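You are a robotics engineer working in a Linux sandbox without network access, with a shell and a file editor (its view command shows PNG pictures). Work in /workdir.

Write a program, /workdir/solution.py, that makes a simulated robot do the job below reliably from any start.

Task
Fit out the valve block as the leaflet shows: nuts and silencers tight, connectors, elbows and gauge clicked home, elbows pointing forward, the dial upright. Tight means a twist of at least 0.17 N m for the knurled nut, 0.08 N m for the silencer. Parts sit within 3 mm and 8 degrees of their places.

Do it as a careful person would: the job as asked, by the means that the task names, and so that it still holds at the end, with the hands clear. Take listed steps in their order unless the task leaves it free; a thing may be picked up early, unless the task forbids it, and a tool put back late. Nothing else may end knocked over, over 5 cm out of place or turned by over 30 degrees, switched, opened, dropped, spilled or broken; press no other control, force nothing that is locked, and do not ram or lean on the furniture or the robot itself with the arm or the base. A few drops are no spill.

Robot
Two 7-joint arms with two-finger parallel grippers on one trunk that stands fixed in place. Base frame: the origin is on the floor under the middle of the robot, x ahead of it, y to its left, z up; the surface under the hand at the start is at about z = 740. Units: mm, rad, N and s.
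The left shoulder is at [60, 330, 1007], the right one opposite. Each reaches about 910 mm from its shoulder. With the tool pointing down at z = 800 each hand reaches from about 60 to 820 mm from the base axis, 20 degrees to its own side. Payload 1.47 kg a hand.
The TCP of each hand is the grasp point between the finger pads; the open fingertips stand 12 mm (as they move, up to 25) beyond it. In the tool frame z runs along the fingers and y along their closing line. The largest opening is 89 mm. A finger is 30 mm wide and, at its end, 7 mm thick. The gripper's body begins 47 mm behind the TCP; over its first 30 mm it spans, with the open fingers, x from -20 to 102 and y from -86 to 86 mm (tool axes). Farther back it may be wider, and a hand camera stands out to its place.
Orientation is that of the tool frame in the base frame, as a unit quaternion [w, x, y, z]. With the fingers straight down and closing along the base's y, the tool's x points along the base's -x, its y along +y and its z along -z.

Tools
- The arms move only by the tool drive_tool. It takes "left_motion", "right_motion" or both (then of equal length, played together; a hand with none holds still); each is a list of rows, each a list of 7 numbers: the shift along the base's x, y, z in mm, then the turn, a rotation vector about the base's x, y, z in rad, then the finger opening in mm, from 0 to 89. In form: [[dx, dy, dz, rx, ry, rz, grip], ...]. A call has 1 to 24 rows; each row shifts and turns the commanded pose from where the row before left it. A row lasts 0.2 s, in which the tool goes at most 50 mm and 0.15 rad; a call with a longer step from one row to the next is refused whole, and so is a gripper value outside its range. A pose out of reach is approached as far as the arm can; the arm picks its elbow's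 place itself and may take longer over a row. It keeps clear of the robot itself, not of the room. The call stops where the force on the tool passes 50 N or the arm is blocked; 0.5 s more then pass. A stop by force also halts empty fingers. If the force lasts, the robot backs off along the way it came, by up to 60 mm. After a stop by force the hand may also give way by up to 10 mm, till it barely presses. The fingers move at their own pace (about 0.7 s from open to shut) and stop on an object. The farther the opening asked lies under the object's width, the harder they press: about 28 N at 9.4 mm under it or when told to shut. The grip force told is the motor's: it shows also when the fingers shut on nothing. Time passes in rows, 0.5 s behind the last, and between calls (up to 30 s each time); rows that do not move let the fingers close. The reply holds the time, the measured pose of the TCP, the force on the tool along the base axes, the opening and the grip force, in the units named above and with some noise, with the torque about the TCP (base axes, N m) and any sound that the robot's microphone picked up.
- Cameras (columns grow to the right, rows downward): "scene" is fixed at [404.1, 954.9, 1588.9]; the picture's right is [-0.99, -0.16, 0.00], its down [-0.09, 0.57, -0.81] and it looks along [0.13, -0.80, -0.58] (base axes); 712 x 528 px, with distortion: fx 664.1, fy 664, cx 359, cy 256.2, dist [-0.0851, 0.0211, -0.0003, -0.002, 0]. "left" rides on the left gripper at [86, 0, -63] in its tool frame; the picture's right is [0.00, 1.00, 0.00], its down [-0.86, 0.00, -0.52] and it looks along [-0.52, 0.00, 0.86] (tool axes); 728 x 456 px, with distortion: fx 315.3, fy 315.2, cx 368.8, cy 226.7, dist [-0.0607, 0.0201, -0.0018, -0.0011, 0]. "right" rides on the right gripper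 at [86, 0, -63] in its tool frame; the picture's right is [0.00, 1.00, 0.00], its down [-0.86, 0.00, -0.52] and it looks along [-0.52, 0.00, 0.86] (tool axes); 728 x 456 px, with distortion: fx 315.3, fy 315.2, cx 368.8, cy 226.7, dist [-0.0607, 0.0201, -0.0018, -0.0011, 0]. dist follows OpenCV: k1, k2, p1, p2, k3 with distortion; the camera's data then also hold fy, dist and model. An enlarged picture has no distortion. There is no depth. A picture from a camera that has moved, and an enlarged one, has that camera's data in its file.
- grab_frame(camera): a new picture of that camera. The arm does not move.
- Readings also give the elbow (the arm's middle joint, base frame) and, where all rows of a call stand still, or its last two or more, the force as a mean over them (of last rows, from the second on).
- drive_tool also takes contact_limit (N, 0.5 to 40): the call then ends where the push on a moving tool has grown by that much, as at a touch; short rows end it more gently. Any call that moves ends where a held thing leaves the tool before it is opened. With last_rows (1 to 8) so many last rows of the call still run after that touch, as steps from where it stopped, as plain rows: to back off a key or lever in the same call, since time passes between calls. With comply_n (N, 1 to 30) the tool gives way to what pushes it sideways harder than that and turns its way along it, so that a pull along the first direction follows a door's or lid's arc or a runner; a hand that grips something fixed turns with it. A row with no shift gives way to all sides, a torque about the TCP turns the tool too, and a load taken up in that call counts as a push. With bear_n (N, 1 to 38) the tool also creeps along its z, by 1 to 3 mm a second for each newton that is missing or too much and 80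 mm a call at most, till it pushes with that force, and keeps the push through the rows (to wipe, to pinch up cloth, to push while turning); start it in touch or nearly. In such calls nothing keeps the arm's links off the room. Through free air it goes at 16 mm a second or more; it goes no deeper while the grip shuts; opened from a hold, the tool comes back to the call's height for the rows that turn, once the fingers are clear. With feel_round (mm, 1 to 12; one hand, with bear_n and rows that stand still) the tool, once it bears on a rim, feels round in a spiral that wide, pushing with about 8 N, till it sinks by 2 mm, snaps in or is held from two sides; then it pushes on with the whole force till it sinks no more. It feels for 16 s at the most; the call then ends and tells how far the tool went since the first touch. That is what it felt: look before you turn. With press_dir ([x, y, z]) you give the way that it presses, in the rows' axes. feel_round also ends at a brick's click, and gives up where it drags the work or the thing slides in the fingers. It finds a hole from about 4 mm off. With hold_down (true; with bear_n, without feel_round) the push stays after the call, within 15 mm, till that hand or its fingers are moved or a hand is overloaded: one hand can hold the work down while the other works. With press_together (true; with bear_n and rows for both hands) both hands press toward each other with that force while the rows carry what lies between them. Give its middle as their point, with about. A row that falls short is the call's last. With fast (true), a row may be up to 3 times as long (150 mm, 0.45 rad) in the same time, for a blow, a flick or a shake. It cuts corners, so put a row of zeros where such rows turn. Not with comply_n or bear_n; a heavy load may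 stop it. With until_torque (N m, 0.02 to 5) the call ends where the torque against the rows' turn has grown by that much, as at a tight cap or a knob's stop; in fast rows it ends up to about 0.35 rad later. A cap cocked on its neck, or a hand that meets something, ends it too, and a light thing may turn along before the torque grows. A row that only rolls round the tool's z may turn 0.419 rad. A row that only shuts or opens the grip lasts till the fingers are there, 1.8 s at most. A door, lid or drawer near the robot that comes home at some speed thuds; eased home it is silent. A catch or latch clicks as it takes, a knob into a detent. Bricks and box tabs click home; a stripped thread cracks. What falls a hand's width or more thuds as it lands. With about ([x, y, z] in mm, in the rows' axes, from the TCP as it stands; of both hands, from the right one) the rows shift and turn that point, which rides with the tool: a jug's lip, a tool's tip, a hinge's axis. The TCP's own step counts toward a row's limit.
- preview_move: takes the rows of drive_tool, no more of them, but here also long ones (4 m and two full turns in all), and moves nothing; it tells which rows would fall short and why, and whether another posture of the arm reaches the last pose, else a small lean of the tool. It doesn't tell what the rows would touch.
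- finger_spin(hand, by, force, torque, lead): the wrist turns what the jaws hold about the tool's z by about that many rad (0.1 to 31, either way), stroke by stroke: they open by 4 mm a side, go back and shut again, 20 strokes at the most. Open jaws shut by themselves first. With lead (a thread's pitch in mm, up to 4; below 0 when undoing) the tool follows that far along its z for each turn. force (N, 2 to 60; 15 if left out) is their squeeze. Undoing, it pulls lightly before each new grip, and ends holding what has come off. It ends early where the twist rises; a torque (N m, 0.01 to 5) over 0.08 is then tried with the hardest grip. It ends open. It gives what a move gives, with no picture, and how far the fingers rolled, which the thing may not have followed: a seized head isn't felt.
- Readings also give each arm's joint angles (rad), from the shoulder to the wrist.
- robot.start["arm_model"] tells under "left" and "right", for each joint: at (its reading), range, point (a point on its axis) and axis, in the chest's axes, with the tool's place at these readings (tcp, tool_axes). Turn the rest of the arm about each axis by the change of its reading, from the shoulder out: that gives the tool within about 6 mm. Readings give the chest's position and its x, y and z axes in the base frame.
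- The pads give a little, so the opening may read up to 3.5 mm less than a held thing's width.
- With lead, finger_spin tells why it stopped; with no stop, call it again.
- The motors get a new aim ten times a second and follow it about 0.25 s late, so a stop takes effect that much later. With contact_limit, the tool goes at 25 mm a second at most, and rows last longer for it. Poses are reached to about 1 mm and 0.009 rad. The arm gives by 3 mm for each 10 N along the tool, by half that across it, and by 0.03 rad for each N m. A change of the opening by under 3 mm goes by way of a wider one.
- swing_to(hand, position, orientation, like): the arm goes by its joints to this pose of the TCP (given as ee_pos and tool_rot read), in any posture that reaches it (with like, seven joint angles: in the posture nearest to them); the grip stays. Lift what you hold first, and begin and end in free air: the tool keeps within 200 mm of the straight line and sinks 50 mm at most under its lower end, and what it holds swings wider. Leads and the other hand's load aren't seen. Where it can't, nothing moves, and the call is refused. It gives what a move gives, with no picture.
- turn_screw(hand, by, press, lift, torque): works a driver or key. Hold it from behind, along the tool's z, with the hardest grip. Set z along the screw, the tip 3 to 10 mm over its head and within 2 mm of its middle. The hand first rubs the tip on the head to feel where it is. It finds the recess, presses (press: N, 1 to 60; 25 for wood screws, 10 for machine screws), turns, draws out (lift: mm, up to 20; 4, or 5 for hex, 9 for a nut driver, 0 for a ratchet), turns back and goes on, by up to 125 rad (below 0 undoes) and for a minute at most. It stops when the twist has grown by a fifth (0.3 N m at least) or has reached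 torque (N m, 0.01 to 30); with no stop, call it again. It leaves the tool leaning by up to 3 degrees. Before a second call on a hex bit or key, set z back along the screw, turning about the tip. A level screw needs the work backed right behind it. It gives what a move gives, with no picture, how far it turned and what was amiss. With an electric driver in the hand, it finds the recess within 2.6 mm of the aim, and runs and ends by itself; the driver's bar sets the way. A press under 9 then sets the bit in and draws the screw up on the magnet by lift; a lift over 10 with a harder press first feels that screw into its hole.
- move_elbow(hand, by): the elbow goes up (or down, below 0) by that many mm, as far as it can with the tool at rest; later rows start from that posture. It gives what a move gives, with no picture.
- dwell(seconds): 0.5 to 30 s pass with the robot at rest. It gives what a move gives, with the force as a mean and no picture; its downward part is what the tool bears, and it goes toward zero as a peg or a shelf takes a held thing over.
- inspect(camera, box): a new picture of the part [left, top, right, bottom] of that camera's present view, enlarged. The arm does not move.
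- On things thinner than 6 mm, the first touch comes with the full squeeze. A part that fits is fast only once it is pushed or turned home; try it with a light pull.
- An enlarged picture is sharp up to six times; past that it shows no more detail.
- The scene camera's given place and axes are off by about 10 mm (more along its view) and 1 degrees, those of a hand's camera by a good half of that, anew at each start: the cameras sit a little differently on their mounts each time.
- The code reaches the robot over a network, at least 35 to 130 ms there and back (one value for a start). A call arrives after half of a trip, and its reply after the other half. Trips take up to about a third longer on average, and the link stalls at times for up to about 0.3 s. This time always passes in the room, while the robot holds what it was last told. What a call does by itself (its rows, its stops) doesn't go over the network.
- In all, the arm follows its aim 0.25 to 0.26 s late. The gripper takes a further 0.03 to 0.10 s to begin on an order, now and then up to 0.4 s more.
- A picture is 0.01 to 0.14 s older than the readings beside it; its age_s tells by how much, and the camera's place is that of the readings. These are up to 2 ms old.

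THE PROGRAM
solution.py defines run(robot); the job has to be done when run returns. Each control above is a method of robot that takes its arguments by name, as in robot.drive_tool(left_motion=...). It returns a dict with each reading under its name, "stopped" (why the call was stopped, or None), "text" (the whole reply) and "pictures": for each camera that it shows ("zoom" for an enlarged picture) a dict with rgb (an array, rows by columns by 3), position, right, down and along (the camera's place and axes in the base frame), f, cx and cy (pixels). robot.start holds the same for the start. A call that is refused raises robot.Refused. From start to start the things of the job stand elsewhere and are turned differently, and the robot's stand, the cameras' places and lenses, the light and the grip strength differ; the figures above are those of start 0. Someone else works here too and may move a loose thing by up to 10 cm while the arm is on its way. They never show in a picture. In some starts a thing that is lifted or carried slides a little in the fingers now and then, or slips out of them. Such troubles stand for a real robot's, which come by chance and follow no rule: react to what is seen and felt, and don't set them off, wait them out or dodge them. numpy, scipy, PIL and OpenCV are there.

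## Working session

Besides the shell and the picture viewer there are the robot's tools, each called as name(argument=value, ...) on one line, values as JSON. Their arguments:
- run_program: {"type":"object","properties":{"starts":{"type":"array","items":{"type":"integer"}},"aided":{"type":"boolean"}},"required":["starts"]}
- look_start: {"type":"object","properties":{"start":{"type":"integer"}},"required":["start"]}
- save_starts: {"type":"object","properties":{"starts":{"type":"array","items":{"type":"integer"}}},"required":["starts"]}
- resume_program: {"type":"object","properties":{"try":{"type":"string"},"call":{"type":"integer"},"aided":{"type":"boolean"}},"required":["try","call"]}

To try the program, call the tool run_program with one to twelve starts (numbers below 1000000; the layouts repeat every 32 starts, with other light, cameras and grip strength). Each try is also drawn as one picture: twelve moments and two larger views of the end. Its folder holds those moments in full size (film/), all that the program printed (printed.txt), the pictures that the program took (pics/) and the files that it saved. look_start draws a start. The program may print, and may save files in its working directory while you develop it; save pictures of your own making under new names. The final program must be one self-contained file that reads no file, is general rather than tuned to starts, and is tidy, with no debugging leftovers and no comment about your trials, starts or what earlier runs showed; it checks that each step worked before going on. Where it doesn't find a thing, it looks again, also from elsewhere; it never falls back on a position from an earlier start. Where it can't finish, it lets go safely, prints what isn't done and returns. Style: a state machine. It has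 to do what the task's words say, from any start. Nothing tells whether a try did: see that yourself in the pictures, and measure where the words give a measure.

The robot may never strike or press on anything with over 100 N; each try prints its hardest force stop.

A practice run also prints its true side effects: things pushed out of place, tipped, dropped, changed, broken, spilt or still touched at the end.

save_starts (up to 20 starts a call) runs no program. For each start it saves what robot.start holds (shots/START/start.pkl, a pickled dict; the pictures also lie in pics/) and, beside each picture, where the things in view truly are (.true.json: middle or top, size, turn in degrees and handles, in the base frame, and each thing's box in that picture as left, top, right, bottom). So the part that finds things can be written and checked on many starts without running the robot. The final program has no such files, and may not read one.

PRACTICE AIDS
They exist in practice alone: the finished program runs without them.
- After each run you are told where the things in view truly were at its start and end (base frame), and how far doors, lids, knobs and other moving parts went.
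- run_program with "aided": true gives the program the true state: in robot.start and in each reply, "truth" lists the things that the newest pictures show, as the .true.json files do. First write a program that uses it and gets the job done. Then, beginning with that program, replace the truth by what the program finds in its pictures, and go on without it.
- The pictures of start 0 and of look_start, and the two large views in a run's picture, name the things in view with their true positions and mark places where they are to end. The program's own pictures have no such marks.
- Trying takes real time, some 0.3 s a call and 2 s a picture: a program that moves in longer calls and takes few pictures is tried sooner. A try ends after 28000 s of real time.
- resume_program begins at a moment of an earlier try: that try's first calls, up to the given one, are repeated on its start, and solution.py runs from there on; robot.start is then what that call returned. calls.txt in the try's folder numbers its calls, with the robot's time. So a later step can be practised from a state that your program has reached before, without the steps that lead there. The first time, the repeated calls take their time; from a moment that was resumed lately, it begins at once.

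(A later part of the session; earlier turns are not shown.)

View /workdir/tmp/m.png

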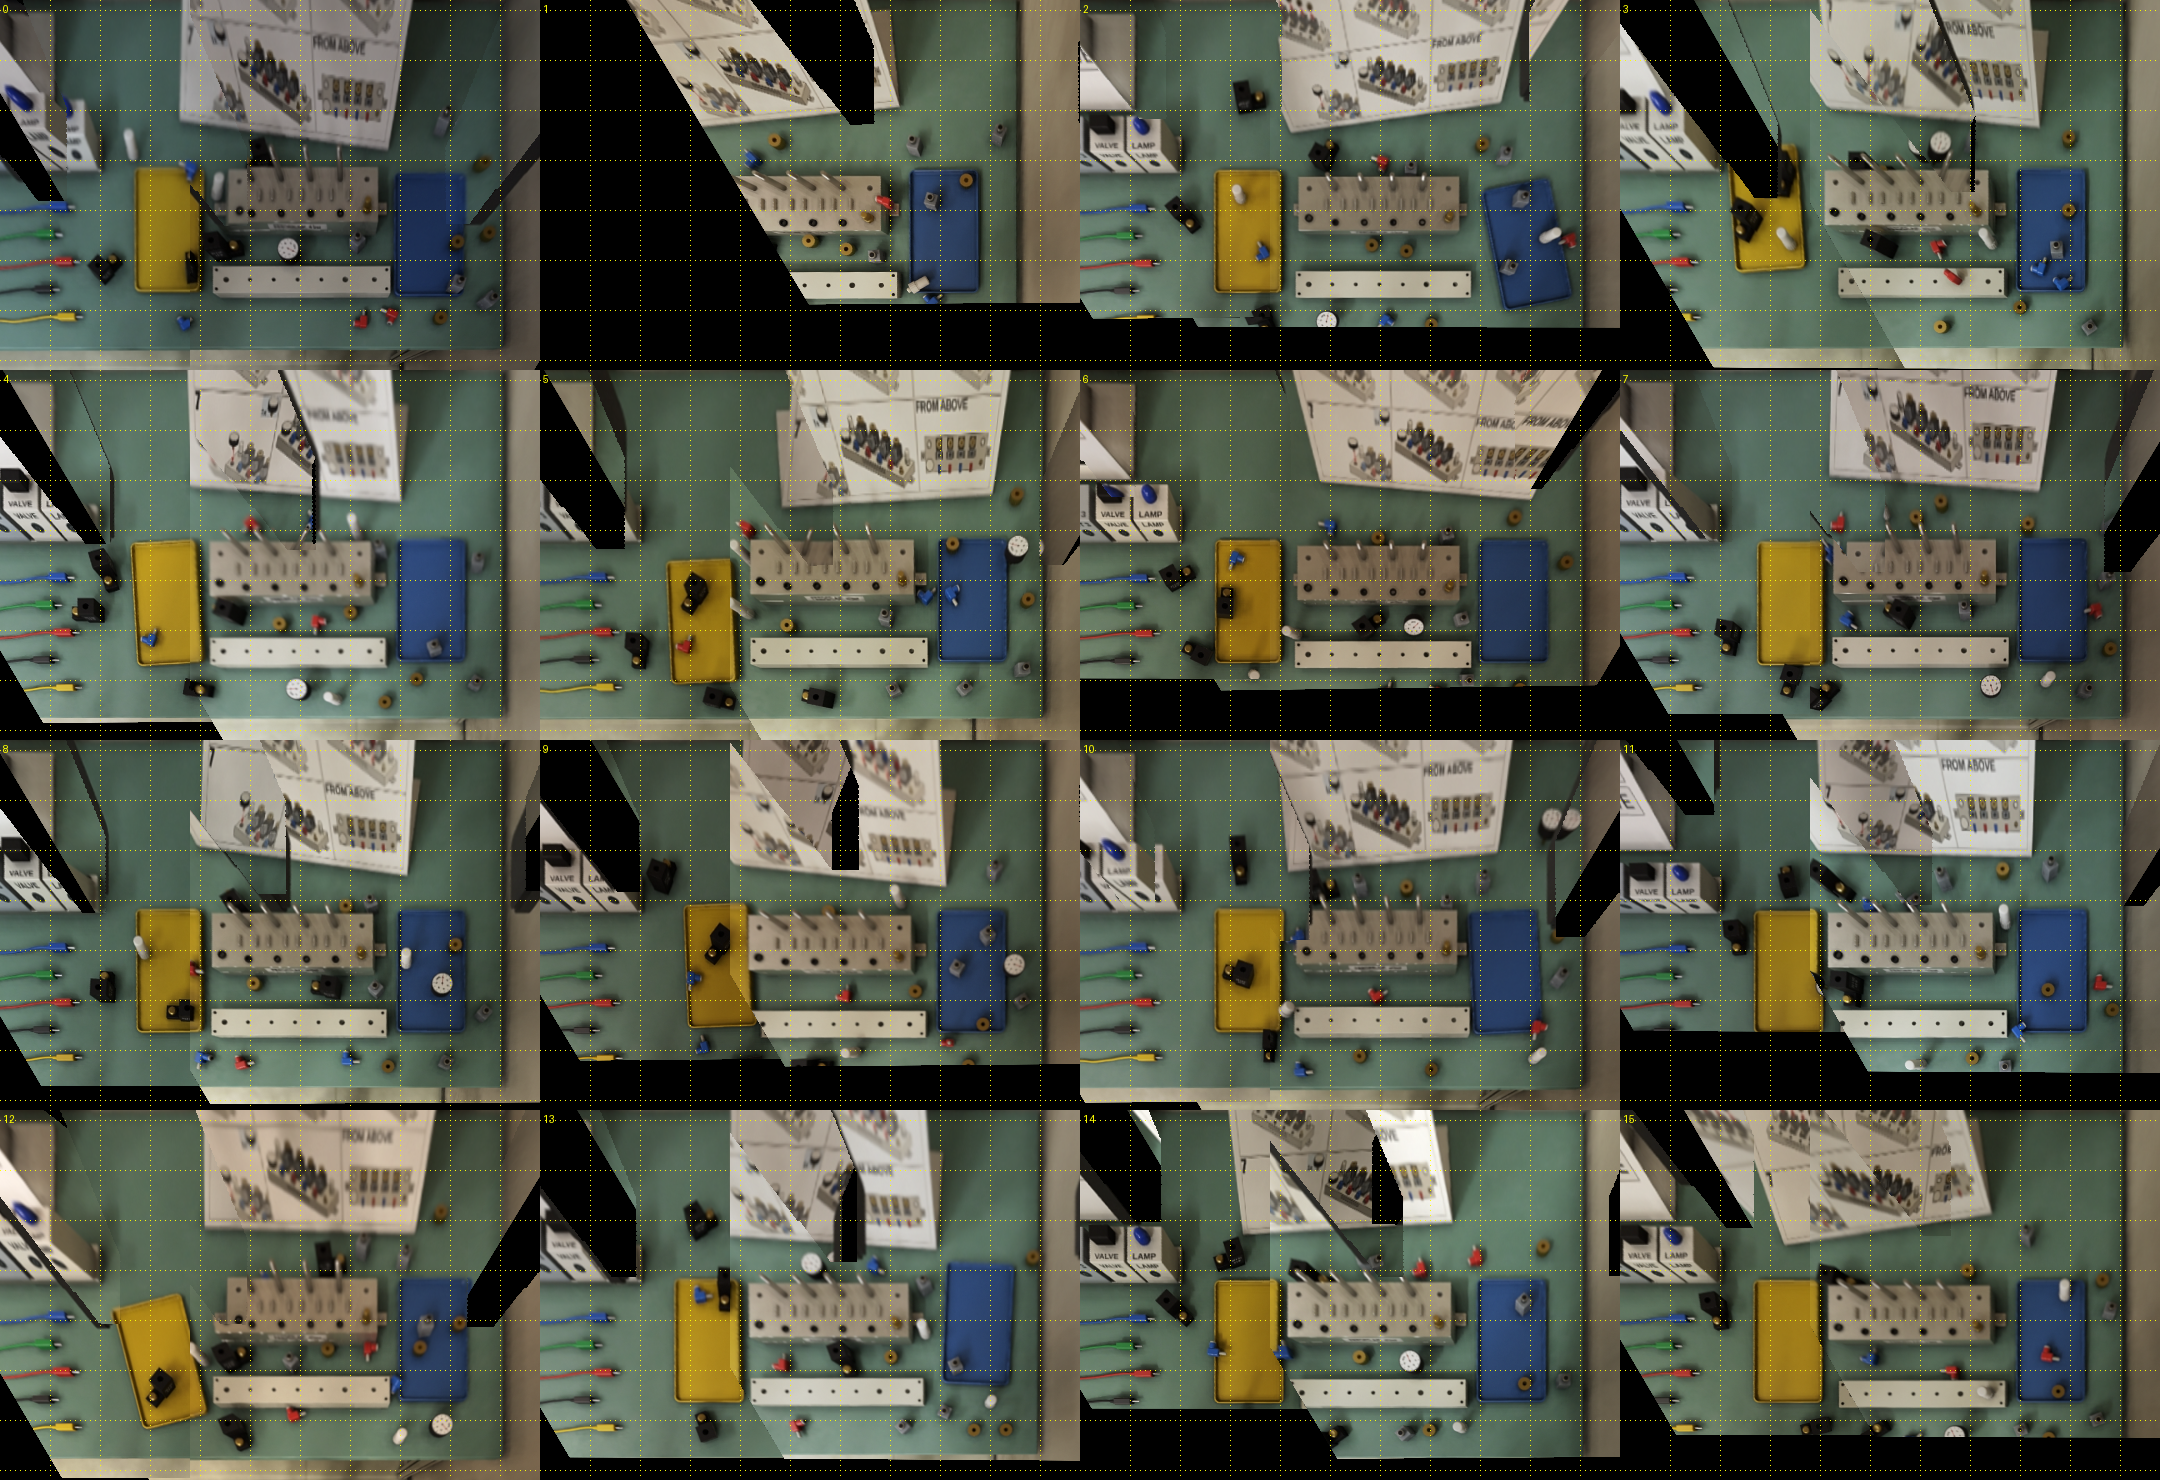

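```bash
cd /workdir; ls; ls src tmp runs; wc -l src/*.py tmp/*.py
```

```text
mont.py
pics
runs
shots
solution.py
src
start0
tmp
runs:
002_start1
003_start1
004_start0
005_start0
005_start3
005_start4
006_start0
007_start0
007_start1

src:
a_head.py
b_shape.py
c_models.py
d_hand.py
e_view.py
g_edges.py
x0.py
xk.py
xlog.py

tmp:
a.py
arm.py
ba.py
blk.pkl
core0.py
fb.py
fp.py
left0.png
left1.png
lib.py
m.png
m0.pkl
m2.png
right0.png
right1.png
scene0.png
scene1.png
   91 src/a_head.py
   83 src/b_shape.py
   41 src/c_models.py
   29 src/d_hand.py
   66 src/e_view.py
  133 src/g_edges.py
   42 src/x0.py
   63 src/xk.py
    3 src/xlog.py
   22 tmp/a.py
   19 tmp/arm.py
   58 tmp/ba.py
   78 tmp/core0.py
   23 tmp/fb.py
   30 tmp/fp.py
   18 tmp/lib.py
  799 total
```

```bash
cd /workdir; cat src/a_head.py src/b_shape.py src/c_models.py src/d_hand.py
```

```text
"""Fits out the valve block as its leaflet shows.

The hand cameras are calibrated on the block and the rack, the loose parts are found by fitting
solid models to the pictures, and a state machine brings them to the block one by one, in the
leaflet's order. Lengths are in mm, angles in rad, poses are 4 x 4 matrices in the base frame.
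"""
import itertools
import math
from dataclasses import dataclass, field

import cv2
import numpy as np
from scipy.spatial import ConvexHull
from scipy.spatial.transform import Rotation

cv2.setNumThreads(1)

X, Y, Z = np.eye(3)


# ------------------------------------------------------------------------------------ poses

def frame(rotation=None, position=(0, 0, 0)):
    pose = np.eye(4)
    if rotation is not None:
        pose[:3, :3] = rotation
    pose[:3, 3] = position
    return pose


def shift(x=0.0, y=0.0, z=0.0):
    return frame(position=(x, y, z))


def turn(vector):
    """The rotation about a rotation vector, as a pose."""
    return frame(cv2.Rodrigues(np.array(vector, float))[0])


def turn_of(pose):
    return Rotation.from_matrix(pose[..., :3, :3]).as_rotvec()


def inverse(pose):
    return frame(pose[:3, :3].T, -pose[:3, :3].T @ pose[:3, 3])


def apply(pose, points):
    return np.asarray(points) @ pose[:3, :3].T + pose[:3, 3]


def nudge(pose, step, centre):
    """The pose shifted by step[:3] and turned by step[3:] about a point."""
    return shift(*(centre + step[:3])) @ turn(step[3:]) @ shift(*-centre) @ pose


def raised(pose, height):
    return shift(z=height) @ pose


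def norm(vectors):
    return np.linalg.norm(vectors, axis=-1)


def unit(vectors):
    return vectors / np.maximum(norm(vectors), 1e-9)[..., None]


def align(start, end):
    """The least rotation that takes one direction to another."""
    axis = np.cross(start, end)
    if norm(axis) < 1e-6:
        axis = np.cross(start, X if abs(start[0]) < 0.9 else Y)
    return turn(unit(axis) * math.acos(np.clip(np.dot(start, end), -1, 1)))


def wrap(angle, period=2 * math.pi):
    return (angle + period / 2) % period - period / 2


def heading(vector):
    return math.atan2(vector[1], vector[0])


def sphere_points(count):
    k = np.arange(count) + 0.5
    height, around = 1 - 2 * k / count, k * math.pi * (3 - math.sqrt(5))
    radius = np.sqrt(1 - height ** 2)
    return np.stack([radius * np.cos(around), radius * np.sin(around), height], 1)


# ----------------------------------------------------------------------------------- shapes

class Solid:
    """A convex piece of one colour. Pieces of the same name show no edge where they meet."""

    def __init__(self, corners, colour, name=None):
        self.corners = np.asarray(corners, float)
        self.colour = colour
        self.name = name or colour
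        self.hull = ConvexHull(self.corners)
        self.planes = np.unique(self.hull.equations.round(5), axis=0)


def box(x, y, z, bevel=0.0):
    """Corners of a box over three ranges, with rounded edges if a bevel is given."""
    limits = np.array([x, y, z], float)
    signs = np.array(list(itertools.product((-1, 1), repeat=3)))
    cores = limits.mean(1) + signs * ((limits[:, 1] - limits[:, 0]) / 2 - bevel)
    if not bevel:
        return cores
    fan = unit(np.array(list(itertools.product((0, 1), repeat=3))[1:], float))
    return (cores[:, None] + bevel * signs[:, None] * fan).reshape(-1, 3)


def lathe(profile, at=(0, 0), sides=24):
    """Corners of a body turned about z, from its (radius, z) pairs."""
    around = np.arange(sides) * 2 * math.pi / sides
    return np.array([[at[0] + r * math.cos(a), at[1] + r * math.sin(a), z]
                     for r, z in profile for a in around])


def rod(radius, low, high, at=(0, 0), sides=24):
    return lathe([(radius, low), (radius, high)], at, sides)


def disc(radius, z, at=(0, 0), sides=24):
    """A mark on a level face: a hole's mouth or a dial."""
    return rod(radius, z - 0.04, z + 0.04, at, sides)


class Shape:
    """A rigid thing made of solids."""

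    def __init__(self, solids):
        self.solids = solids
        self.corners = np.vstack([s.corners for s in solids])
        self.centre = (self.corners.min(0) + self.corners.max(0)) / 2
        self.radius = norm(self.corners - self.centre).max()
        self.planes = np.vstack([s.planes for s in solids]).astype(np.float32)
        self.starts = np.cumsum([0] + [len(s.planes) for s in solids[:-1]])
        names = [s.name for s in solids]
        self.labels = np.array([names.index(n) for n in names] + [-1])

    def cast(self, eye, points):
        """For rays from the eye through points: the solid met first (or -1) and how far along."""
        slope = self.planes[:, :3] @ (points - eye).astype(np.float32).T
        slope[slope == 0] = 1e-9
        reach = -(self.planes[:, :3] @ eye.astype(np.float32) + self.planes[:, 3])[:, None] / slope
        enter = np.maximum.reduceat(np.where(slope < 0, reach, 0), self.starts)
        leave = np.minimum.reduceat(np.where(slope > 0, reach, np.inf), self.starts)
        enter[enter >= leave] = np.inf
        depth = enter.min(0)
        return np.where(np.isfinite(depth), enter.argmin(0), -1), depth

    def distances(self, points):
        """About how far each point lies outside each solid (below 0: inside)."""
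        heights = self.planes[:, :3] @ points.astype(np.float32).T + self.planes[:, 3:]
        return np.maximum.reduceat(heights, self.starts)


def hidden(eye, points, blockers):
    """Which points one of the (shape, pose) pairs hides from the eye."""
    covered = np.zeros(len(points), bool)
    rays = unit(points - eye)
    for shape, pose in blockers:
        towards = apply(pose, shape.centre) - eye
        near = ~covered & (norm(np.cross(rays, towards)) < shape.radius)
        if near.any():
            back = inverse(pose)
            covered[near] = shape.cast(apply(back, eye), apply(back, points[near]))[1] < 1
    return covered


# ------------------------------------------------------------------------- the workplace
# The block's frame lies in the middle of its top face, x to the back and y to the left.

BENCH_Z = 740.0
BLOCK_HEIGHT = 30.0
RACK_X, RACK_TOP = -150.0, -10.0
STATIONS = (81.0, 27.0, -27.0, -81.0)
STEM_X, PORT_X, PORT_HEIGHT = 28.0, -36.0, 3.0
SILENCER_PORTS = ((28.0, 130.0), (28.0, -130.0))
GAUGE_PORT = (-28.0, 130.0)
RACK_HOLES = ((135, 5.3), (90, 3.7), (45, 3.7), (0, 3.7), (-45, 3.7), (-90, 5.3), (-145, 4.7))
RACK_SCREWS = [(RACK_X + x, y) for x in (-18, 18) for y in (-168, 153)]


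def fixture_shape():
    """The valve block and the rack, which are both screwed to the bench."""
    rack = (RACK_X - 25, RACK_X + 25), (-175, 160)
    solids = [Solid(box((-50, 50), (-150, 150), (-BLOCK_HEIGHT, -0.1)), None, "flank"),
              Solid(box((-50, 50), (-150, 150), (-0.1, 0)), "any", "block"),
              Solid(box(*rack, (-BLOCK_HEIGHT, RACK_TOP - 0.1)), None, "flank"),
              Solid(box(*rack, (RACK_TOP - 0.1, RACK_TOP)), "any", "rack"),
              Solid(rod(7.5, 0, PORT_HEIGHT, GAUGE_PORT, 16), "any", "ring"),
              Solid(rod(9, 0, 7, (-28, -130), 8), None, "inlet"),
              Solid(rod(5.5, 0, 19, (-28, -130), 8), None, "inlet")]
    for y in STATIONS:
        solids += [Solid(rod(6.5, 0, PORT_HEIGHT, (PORT_X, y), 16), "any", "ring"),
                   Solid(rod(5, 0, 32, (STEM_X, y), 16), "any", "stem"),
                   Solid(lathe([(4, 31), (4, 44), (3, 45)], (STEM_X, y), 12), "any", "stem")]
    solids += [Solid(disc(5.15, 0, at, 16), "any", "hole") for at in SILENCER_PORTS]
    solids += [Solid(disc(r, RACK_TOP, (RACK_X, y), 16), "any", "hole") for y, r in RACK_HOLES]
    solids += [Solid(rod(2.7, RACK_TOP, RACK_TOP + 0.9, at, 12), "any", "screw") for at in RACK_SCREWS]
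    return Shape(solids)


FIXTURE = fixture_shape()
FIXTURE_MARKS = np.array([(PORT_X, y, 2) for y in STATIONS] + [(*GAUGE_PORT, 2)]
                         + [(*at, 0) for at in SILENCER_PORTS]
                         + [(RACK_X, y, RACK_TOP) for y, _ in RACK_HOLES]
                         + [(*at, RACK_TOP) for at in RACK_SCREWS])


# ---------------------------------------------------------------------------------- the hand

CAMERA_IN_TOOL = frame(np.array([[0, -0.8559, -0.5171], [1, 0, 0], [0, -0.5171, 0.8559]]), (86, 0, -63))
WIDEST = 89.0


def fingertip(opening):
    """How far the fingertips stand beyond the TCP: they ride on links 55 mm long."""
    return math.sqrt(55 ** 2 - (opening / 2 - 9) ** 2) - 30


def finger_pieces(opening):
    """Corners of the pads, their backs and the links, in the tool frame."""
    tip, gap = fingertip(opening), opening / 2
    knee_y, knee_z = 51 + 0.44 * opening, -35 - 0.35 * opening
    link = [(x, y, z) for x in (-13, 13) for y, z in
            ((gap + 3, tip - 46), (gap + 13, tip - 39), (knee_y, knee_z + 2), (knee_y, knee_z - 6), (30, -85))]
    left = [box((-15, 15), (gap, gap + 7), (tip - 40, tip)),
            box((-8, 8), (gap + 6, gap + 13), (tip - 46, tip - 7.5)), np.array(link)]
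    return left + [piece * (1, -1, 1) for piece in left]


HAND_BODY = [np.vstack([box((-25, 25), (-50, 50), (-48, -47)), box((-36, 36), (-46, 46), (-150, -120))]),
             rod(39, -215, -150, sides=12),
             box((-56, -30), (-18, 18), (-122, -79)),
             box((72, 107), (-15, 15), (-97, -57)),
             np.vstack([box((30, 40), (-8, 8), (-128, -114)), box((72, 82), (-8, 8), (-97, -83))])]
```

```bash
cd /workdir; cat src/e_view.py src/g_edges.py tmp/lib.py; cat src/x0.py src/xk.py src/xlog.py
```

```text
# ----------------------------------------------------------------------------------- pictures

class View:
    """A picture without distortion, and the pose of the camera that took it."""

    def __init__(self, picture, hand, mount, opening):
        self.rgb = picture["rgb"]
        self.hand = hand
        self.focal = float(picture["f"])
        self.middle = np.array([picture["cx"], picture["cy"]], float)
        self.size = np.array(self.rgb.shape[1::-1])
        axes = np.stack([picture["right"], picture["down"], picture["along"]], 1)
        self.told = frame(Rotation.from_matrix(axes).as_matrix(), picture["position"])
        self.opening = opening
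        self.set_mount(mount)

    def set_mount(self, mount):
        """mount: where the camera truly sits, seen from where it is said to sit."""
        self.pose = self.told @ mount
        self.tool = self.told @ inverse(CAMERA_IN_TOOL)
        self.clear = np.ones(self.rgb.shape[:2], np.uint8)
        for piece in finger_pieces(self.opening):
            grown = piece + 1.5 * np.sign(piece - piece.mean(0))
            seen = apply(inverse(self.pose) @ self.tool, grown)
            seen[:, 2] = np.maximum(seen[:, 2], 15)
            outline = cv2.convexHull((seen[:, :2] / seen[:, 2:] * self.focal + self.middle).astype(np.int32))
            cv2.fillConvexPoly(self.clear, outline, 0)

    @property
    def eye(self):
        return self.pose[:3, 3]

    def project(self, points):
        seen = apply(inverse(self.pose), points)
        return seen[..., :2] / np.maximum(seen[..., 2:], 1.0) * self.focal + self.middle

    def rays(self, pixels):
        flat = (np.asarray(pixels, float) - self.middle) / self.focal
        return np.concatenate([flat, np.ones_like(flat[..., :1])], -1) @ self.pose[:3, :3].T

    def on_level(self, pixels, z):
        rays = self.rays(pixels)
        return self.eye + rays * ((z - self.eye[2]) / np.minimum(rays[..., 2:], -1e-3))

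    def scale_at(self, point):
        """Pixels to the mm."""
        return self.focal / max((point - self.eye) @ self.pose[:3, 2], 1.0)

    def shows(self, pixels, margin=0, past_fingers=True):
        inside = ((pixels >= margin) & (pixels < self.size - 1 - margin)).all(-1)
        if past_fingers:
            u, v = np.moveaxis(np.clip(pixels, 0, self.size - 1).astype(int), -1, 0)
            inside &= self.clear[v, u] > 0
        return inside

    def sample(self, image, points, outside=0):
        """An image of this view at a 2D array of points in space."""
        return cv2.remap(image, self.project(points).astype(np.float32), None, cv2.INTER_LINEAR,
                         borderValue=outside)


def level_grid(xs, ys, z):
    x, y = np.meshgrid(xs, ys, indexing="ij")
    return np.stack([x, y, np.full_like(x, z, dtype=float)], -1)


# ------------------------------------------------------------------------------ edge fitting

def outline(view, shape, pose, count, blockers=(), in_hand=False):
    """Points on the edges that a view should show of a shape: places, outward normals, solids."""
    rims = []
    for index, solid in enumerate(shape.solids):
        if solid.colour is None:
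            continue
        corners = apply(pose, solid.corners)
        pixels = view.project(corners)
        start = cv2.convexHull(pixels.astype(np.float32), returnPoints=False)[:, 0]
        if len(start) > 2:
            end = np.roll(start, -1)
            rims.append(np.column_stack([corners[start], corners[end], pixels[end] - pixels[start],
                                         np.full(len(start), index)]))
    rims = np.vstack(rims)
    lengths = norm(rims[:, 3:6] - rims[:, :3])
    ends = np.cumsum(lengths)
    along = (np.arange(count) + 0.5) * ends[-1] / count
    rim = np.searchsorted(ends, along)
    share = ((ends[rim] - along) / lengths[rim])[:, None]
    points = rims[rim, :3] * share + rims[rim, 3:6] * (1 - share)
    normals = unit(rims[rim, 7:5:-1] * (1, -1))
    owners = rims[rim, 8].astype(int)
    keep = view.shows(view.project(points), 4, not in_hand)
    points, normals, owners = points[keep], normals[keep], owners[keep]
    if len(points):
        back = inverse(pose)
        eye, outward = apply(back, view.eye), normals @ view.pose[:3, :2].T
        inner = shape.cast(eye, apply(back, points - 0.15 * outward))[0]
        outer = shape.cast(eye, apply(back, points + 0.4 * outward))[0]
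        keep = (inner == owners) & (shape.labels[outer] != shape.labels[owners])
        keep[keep] = ~hidden(view.eye, points[keep], blockers)
    return points[keep], normals[keep], owners[keep]


def nearest_edges(view, pixels, normals, colours, reach):
    """How far along its normal each point has the likeliest edge (in pixels), and how clear it is."""
    steps = np.arange(-2 * reach - 3, 2 * reach + 3.01, 0.5)
    lines = pixels[:, None] + steps[:, None] * normals[:, None]
    sideways = normals[:, None, ::-1] * (1.2, -1.2)
    profile = sum(cv2.remap(view.rgb, (lines + k * sideways).astype(np.float32), None, cv2.INTER_LINEAR,
                            borderMode=cv2.BORDER_REPLICATE).astype(np.float32) for k in (-1, 0, 1)) / 3
    profile = cv2.GaussianBlur(profile, (9, 1), 1.4)
    slope = norm(np.gradient(profile, 0.5, axis=1))
    peaks = (slope >= np.roll(slope, 1, 1)) & (slope > np.roll(slope, -1, 1))
    peaks[:, :4] = peaks[:, -4:] = False
    merit = peaks * np.minimum(slope, 20) * np.exp(-0.5 * (steps / reach) ** 2)
    merit *= colour_drop(view, profile, colours)
    best, rows = merit.argmax(1).clip(1, len(steps) - 2), np.arange(len(pixels))
    before, at, after = (slope[rows, best + k] for k in (-1, 0, 1))
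    offsets = steps[best] + np.clip(0.25 * (before - after) / np.minimum(before - 2 * at + after, -1e-6), -0.5, 0.5)
    return offsets, np.minimum(1, at / 6) * (merit[rows, best] > 0)


@dataclass
class Fit:
    pose: np.ndarray
    support: float              # the share of the expected edges that the pictures show
    information: np.ndarray     # of a shift and a turn about the shape's centre


def fit_edges(shape, guess, views, reaches, spread, count=300, blockers=(), in_hand=False):
    """Moves a shape until its edges lie on those of the pictures.

    reaches: how far to search in each round. spread: how far the guess may be off, as three
    shifts and three turns, or as a covariance matrix.
    """
    spread = np.asarray(spread, float)
    prior = np.linalg.inv(spread) if spread.ndim == 2 else np.diag(spread ** -2.0)
    anchor, pose = apply(guess, shape.centre), guess
    support, information = 0.0, np.zeros((6, 6))
    for reach in reaches:
        centre = apply(pose, shape.centre)
        information, pull, met, expected = np.zeros((6, 6)), np.zeros(6), 0.0, 0
        for view in views:
            points, normals, owners = outline(view, shape, pose, count, blockers, in_hand)
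            if len(points) < 5:
                continue
            scale = view.scale_at(points.mean(0))
            colours = [shape.solids[k].colour for k in owners]
            offsets, clarity = nearest_edges(view, view.project(points), normals, colours, max(1.0, reach * scale))
            seen = apply(inverse(view.pose), points)
            slopes = np.column_stack([normals, -(normals * seen[:, :2]).sum(1) / seen[:, 2]])
            slopes = (slopes * view.focal / seen[:, 2:]) @ view.pose[:3, :3].T
            rows = np.hstack([slopes, np.cross(points - centre, slopes)])
            noise = math.hypot(0.7, 0.25 * scale) * 2
            weights = clarity / (1 + (offsets / max(0.8, 0.7 * reach * scale)) ** 2) ** 2 / noise ** 2
            information += rows.T @ (rows * weights[:, None])
            pull += rows.T @ (weights * offsets)
            met += (clarity * (np.abs(offsets) < max(1.0, 0.5 * scale))).sum()
            expected += len(points)
        drift = np.concatenate([centre - anchor, turn_of(pose @ inverse(guess))])
        pose = nudge(pose, np.linalg.solve(information + prior, pull - prior @ drift), centre)
        support = met / max(expected, 20)
    return Fit(pose, support, information)


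def match_marks(view, guess, extent):
    """Where the dark holes and rings of the fixture show best, near a guess: (pose, share seen)."""
    cell, border = 2.0, 110
    side = int(extent / cell) + border
    xs, ys = (guess[k, 3] + cell * np.arange(-side, side + 1) for k in (0, 1))
    darkness = {}
    for z in (1.0, RACK_TOP):
        grid = level_grid(xs, ys, guess[2, 3] + z)
        grey = view.sample(view.rgb, grid).astype(np.float32).mean(2)
        around = cv2.morphologyEx(grey, cv2.MORPH_CLOSE, np.ones((11, 11)))
        dark = np.clip((around - grey) / (around + 20), 0, 0.35) * view.sample(view.clear, grid)
        dark = cv2.GaussianBlur(dark, (0, 0), 1.0)
        darkness[z] = cv2.dilate(dark, np.ones((3, 3))) - cv2.blur(dark, (13, 13))
    best = (-1.0, guess)
    span = 2 * (side - border) + 1
    for yaw in heading(guess[:3, 0]) + np.radians([-6, -4, -2, -1, 0, 1, 2, 4, 6]):
        votes = np.zeros((span, span), np.float32)
        for mark in apply(turn(yaw * Z), FIXTURE_MARKS):
            i, j = np.round(mark[:2] / cell).astype(int) + border
            votes += darkness[1.0 if mark[2] > -1 else RACK_TOP][i:i + span, j:j + span]
        i, j = np.unravel_index(votes.argmax(), votes.shape)
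        if votes[i, j] > best[0]:
            best = (votes[i, j], shift(xs[i + border], ys[j + border], guess[2, 3]) @ turn(yaw * Z))
    return best[1], best[0] / (0.25 * len(FIXTURE_MARKS))


def sight_fixture(view, guess, extent):
    """The fixture's pose as one picture tells it, or None where too little of it shows."""
    pose, share = match_marks(view, guess, extent)
    if share < 0.2:
        return None
    fit = fit_edges(FIXTURE, pose, [view], (4, 3, 2, 1.2, 0.8, 0.6), [5, 5, 8, 0.015, 0.015, 0.02], 900)
    return fit if fit.support > 0.5 else None


import os; os.environ['OMP_NUM_THREADS']='1'
import glob,pickle,sys,time,json
for _f in sorted(glob.glob('/workdir/src/[a-w]_*.py')): exec(compile(open(_f).read(),_f,'exec'))
sys.path.insert(0,'/workdir')
from mont import mont
np.set_printoptions(suppress=True,precision=2,linewidth=170)
if 'colour_drop' not in globals():
    def colour_drop(view,profile,colours): return 1.0
def undist(c):
    if 'dist' not in c: return c
    K=np.array([[c['f'],0,c['cx']],[0,c['fy'],c['cy']],[0,0,1]]); K2=K.copy(); K2[1,1]=c['f']
    return {**c,'rgb':cv2.undistort(c['rgb'],K,np.array(c['dist']),None,K2)}
def draw(v,items,gamma=0.7,count=300,in_hand=False,im=None):
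    if im is None: im=(255*(v.rgb/255.)**gamma).astype('u1')
    for shape,pose in items:
        P,_,_=outline(v,shape,pose,count,in_hand=in_hand)
        for p in v.project(P): cv2.circle(im,(int(round(p[0]*16)),int(round(p[1]*16))),10,(0,255,0),-1,cv2.LINE_AA,4)
    return im
import numpy as np, time, pickle, math
from scipy.spatial.transform import Rotation as Rot
def q2R(q): return Rot.from_quat([q[1],q[2],q[3],q[0]]).as_matrix()
def R2q(R):
    x,y,z,w=Rot.from_matrix(R).as_quat(); return [w,x,y,z]
def rz(a): return Rot.from_euler('z',a).as_matrix()
def ry(a): return Rot.from_euler('y',a).as_matrix()
def rx(a): return Rot.from_euler('x',a).as_matrix()
DOWN=np.diag([-1.,1,-1])
CAMP=np.array([86.,0,-63]); 
class B:
    def __init__(s,robot):
        s.r=robot; s.last=robot.start; s.grip={'left':89,'right':89}; s.log=[]
    def pos(s,h): return np.array(s.last[h+'_ee_pos'])
    def R(s,h): return q2R(s.last[h+'_tool_rot'])
    def take(s,r):
        if 'left_ee_pos' in r or 'right_ee_pos' in r: s.last={**s.last,**r}
        return r
    def move(s,h,p=None,R=None,grip=None,step=45,still=0,**kw):
        if grip is not None: s.grip[h]=grip
        p=s.pos(h) if p is None else np.array(p,float); R=s.R(h) if R is None else R
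        d=p-s.pos(h); w=Rot.from_matrix(R@s.R(h).T).as_rotvec()
        n=max(1,int(math.ceil(np.linalg.norm(d)/step)),int(math.ceil(np.linalg.norm(w)/0.14)))
        rows=[list(d/n)+list(w/n)+[s.grip[h]]]*n+[[0]*6+[s.grip[h]]]*still
        while rows:
            t=time.time()
            r=s.take(s.r.drive_tool(**{h+'_motion':[[float(v) for v in x] for x in rows[:24]]},**kw)); rows=rows[24:]
            print('move',h,np.round(p,1),'->',s.pos(h),'rerr',np.round(Rot.from_matrix(R@s.R(h).T).as_rotvec(),3),'stop',r['stopped'],'t',r['t'],'real %.1f'%(time.time()-t),list(r.get('pictures',{})))
            if r['stopped']: break
        return r
    def zoom(s,h,box):
        t=time.time()
        r=s.r.inspect(camera=h,box=[float(b) for b in box]); print('zoom real %.1f'%(time.time()-t)); return r['pictures']['zoom']
    def grab(s,h):
        t=time.time()
        r=s.take(s.r.grab_frame(camera=h)); print('grab real %.1f'%(time.time()-t)); return r['pictures'][h]
    def view(s,h,target,dist,yaw=0,pitch=0.):
        """camera looks at target; pitch 0 = straight down, 0.543 = tool straight down"""
        R=rz(yaw)@ry(0.543-pitch)@DOWN
        along=R@np.array([-0.517,0,0.856])
        p=np.array(target)-along*dist-R@CAMP
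        return s.move(h,p,R,still=1)
def skew(v):
    return np.array([[0,-v[2],v[1]],[v[2],0,-v[0]],[-v[1],v[0],0.]])
class Chain:
    def __init__(s,model,chest):
        s.range=np.array(model['range']); s.chest=np.array(chest)
        s.axis=np.array(model['axis']); s.axis/=np.linalg.norm(s.axis,axis=1)[:,None]
        s.point=np.array(model['point'])+s.chest; s.tcp=np.array(model['tcp'])+s.chest
        s.tool=Rot.from_matrix(np.array(model['tool_axes']).T).as_matrix()
        s.prep()
        R,t=s.links(-np.array(model['at'])[None])
        s.axis=np.einsum('jab,jb->ja',R[0],s.axis); s.point=np.einsum('jab,jb->ja',R[0],s.point)+t[0]
        s.tcp=R[0,6]@s.tcp+t[0,6]; s.tool=R[0,6]@s.tool
        s.prep()
    def prep(s):
        s.K=np.array([skew(a) for a in s.axis]); s.K2=s.K@s.K
    def links(s,q):
        E=np.eye(3)+np.sin(q)[...,None,None]*s.K+(1-np.cos(q))[...,None,None]*s.K2
        e=s.point-np.einsum('njab,jb->nja',E,s.point)
        R=E.copy(); t=e.copy()
        for j in range(1,7):
            R[:,j]=R[:,j-1]@E[:,j]; t[:,j]=t[:,j-1]+np.einsum('nab,nb->na',R[:,j-1],e[:,j])
        return R,t
    def fk(s,q):
        R,t=s.links(q); return R[:,6]@s.tcp+t[:,6],R[:,6]@s.tool,R,t
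    def ik(s,p,Rt,q0,iters=60):
        q=q0.copy(); lo,hi=s.range[:,0]+0.08,s.range[:,1]-0.08
        for _ in range(iters):
            P,Q,R,t=s.fk(q)
            e=np.concatenate([(p-P)/300,Rot.from_matrix(Rt@Q.transpose(0,2,1)).as_rotvec()],1)
            ax=np.einsum('njab,jb->nja',R,s.axis); pt=np.einsum('njab,jb->nja',R,s.point)+t
            J=np.concatenate([np.cross(ax,P[:,None]-pt)/300,ax],2).transpose(0,2,1)
            d=(J.transpose(0,2,1)@np.linalg.solve(J@J.transpose(0,2,1)+2e-3*np.eye(6),e[...,None]))[...,0]
            d*=np.minimum(1,0.4/np.abs(d).max(1,keepdims=True).clip(1e-9))
            q=np.clip(q+d,lo,hi)
        return q,np.linalg.norm(e,axis=1)
def swing(b,h,p,R,pref=None):
    ch=b.chain[h]; q0=np.array(b.last[h+'_joint angles'])
    rng=np.random.default_rng(0)
    seeds=np.vstack([q0,np.array([0,0,0,1.5,0,1.5,0])+rng.normal(size=(60,7))*[.6,.3,.5,.3,.6,.3,2]])
    q,e=ch.ik(np.array(p,float),R,seeds)
    Rl,t=ch.links(q); el=Rl[:,3]@ch.point[3]+t[:,3]
    cost=e*1000+np.abs(q-q0).sum(1)*0.2+np.abs(q[:,2])+np.abs(q[:,4])*0.3+np.maximum(0,-380-el[:,1])/20
    k=np.argmin(cost); t0=time.time()
    try:
        r=b.take(b.r.swing_to(hand=h,position=[float(v) for v in p],orientation=[float(v) for v in R2q(R)],like=[float(v) for v in q[k]]))
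    except b.r.Refused as ex:
        print('refused',ex, e[k], q[k].round(2)); return False
    print('swing',h,np.round(p,1),'->',b.pos(h),'rerr',np.round(Rot.from_matrix(R@b.R(h).T).as_rotvec(),3),'q',q[k].round(2),r[h+'_joint angles'],'stop',r['stopped'],'t',r['t'],'real %.1f'%(time.time()-t0), r['text'].split('\n')[0], 'fkerr',(ch.fk(np.array([r[h+'_joint angles']]))[0][0]-b.pos(h)).round(1))
    return True
def look_pose(target,eye,down):
    al=np.array(target,float)-eye; al/=np.linalg.norm(al); d=np.array(down,float); d-=al*(d@al); d/=np.linalg.norm(d)
    C=np.stack([np.cross(d,al),d,al],1)
    Ct=np.array([[0,1,0],[-0.856,0,-0.517],[-0.517,0,0.856]]).T
    R=Rot.from_matrix(C@Ct.T).as_matrix()
    return np.array(eye)-R@CAMP,R
def setup(robot):
    b=B(robot); b.chain={h:Chain(robot.start['arm_model'][h],robot.start['chest position']) for h in ('left','right')}; b.shots=[]
    return b
def shot(b,h,box=None,tag=None):
    p=b.grab(h) if box is None else b.zoom(h,box)
    b.shots.append(dict(pic=p,cam=h,tag=tag,box=box,read={k:v for k,v in b.last.items() if k not in('pictures',)}))
    return p
def dump(b): pickle.dump(b.shots,open('shots.pkl','wb'))
_log=open('log.txt','w')
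def print(*a):
    _log.write(' '.join(str(x) for x in a)+'\n'); _log.flush()
```

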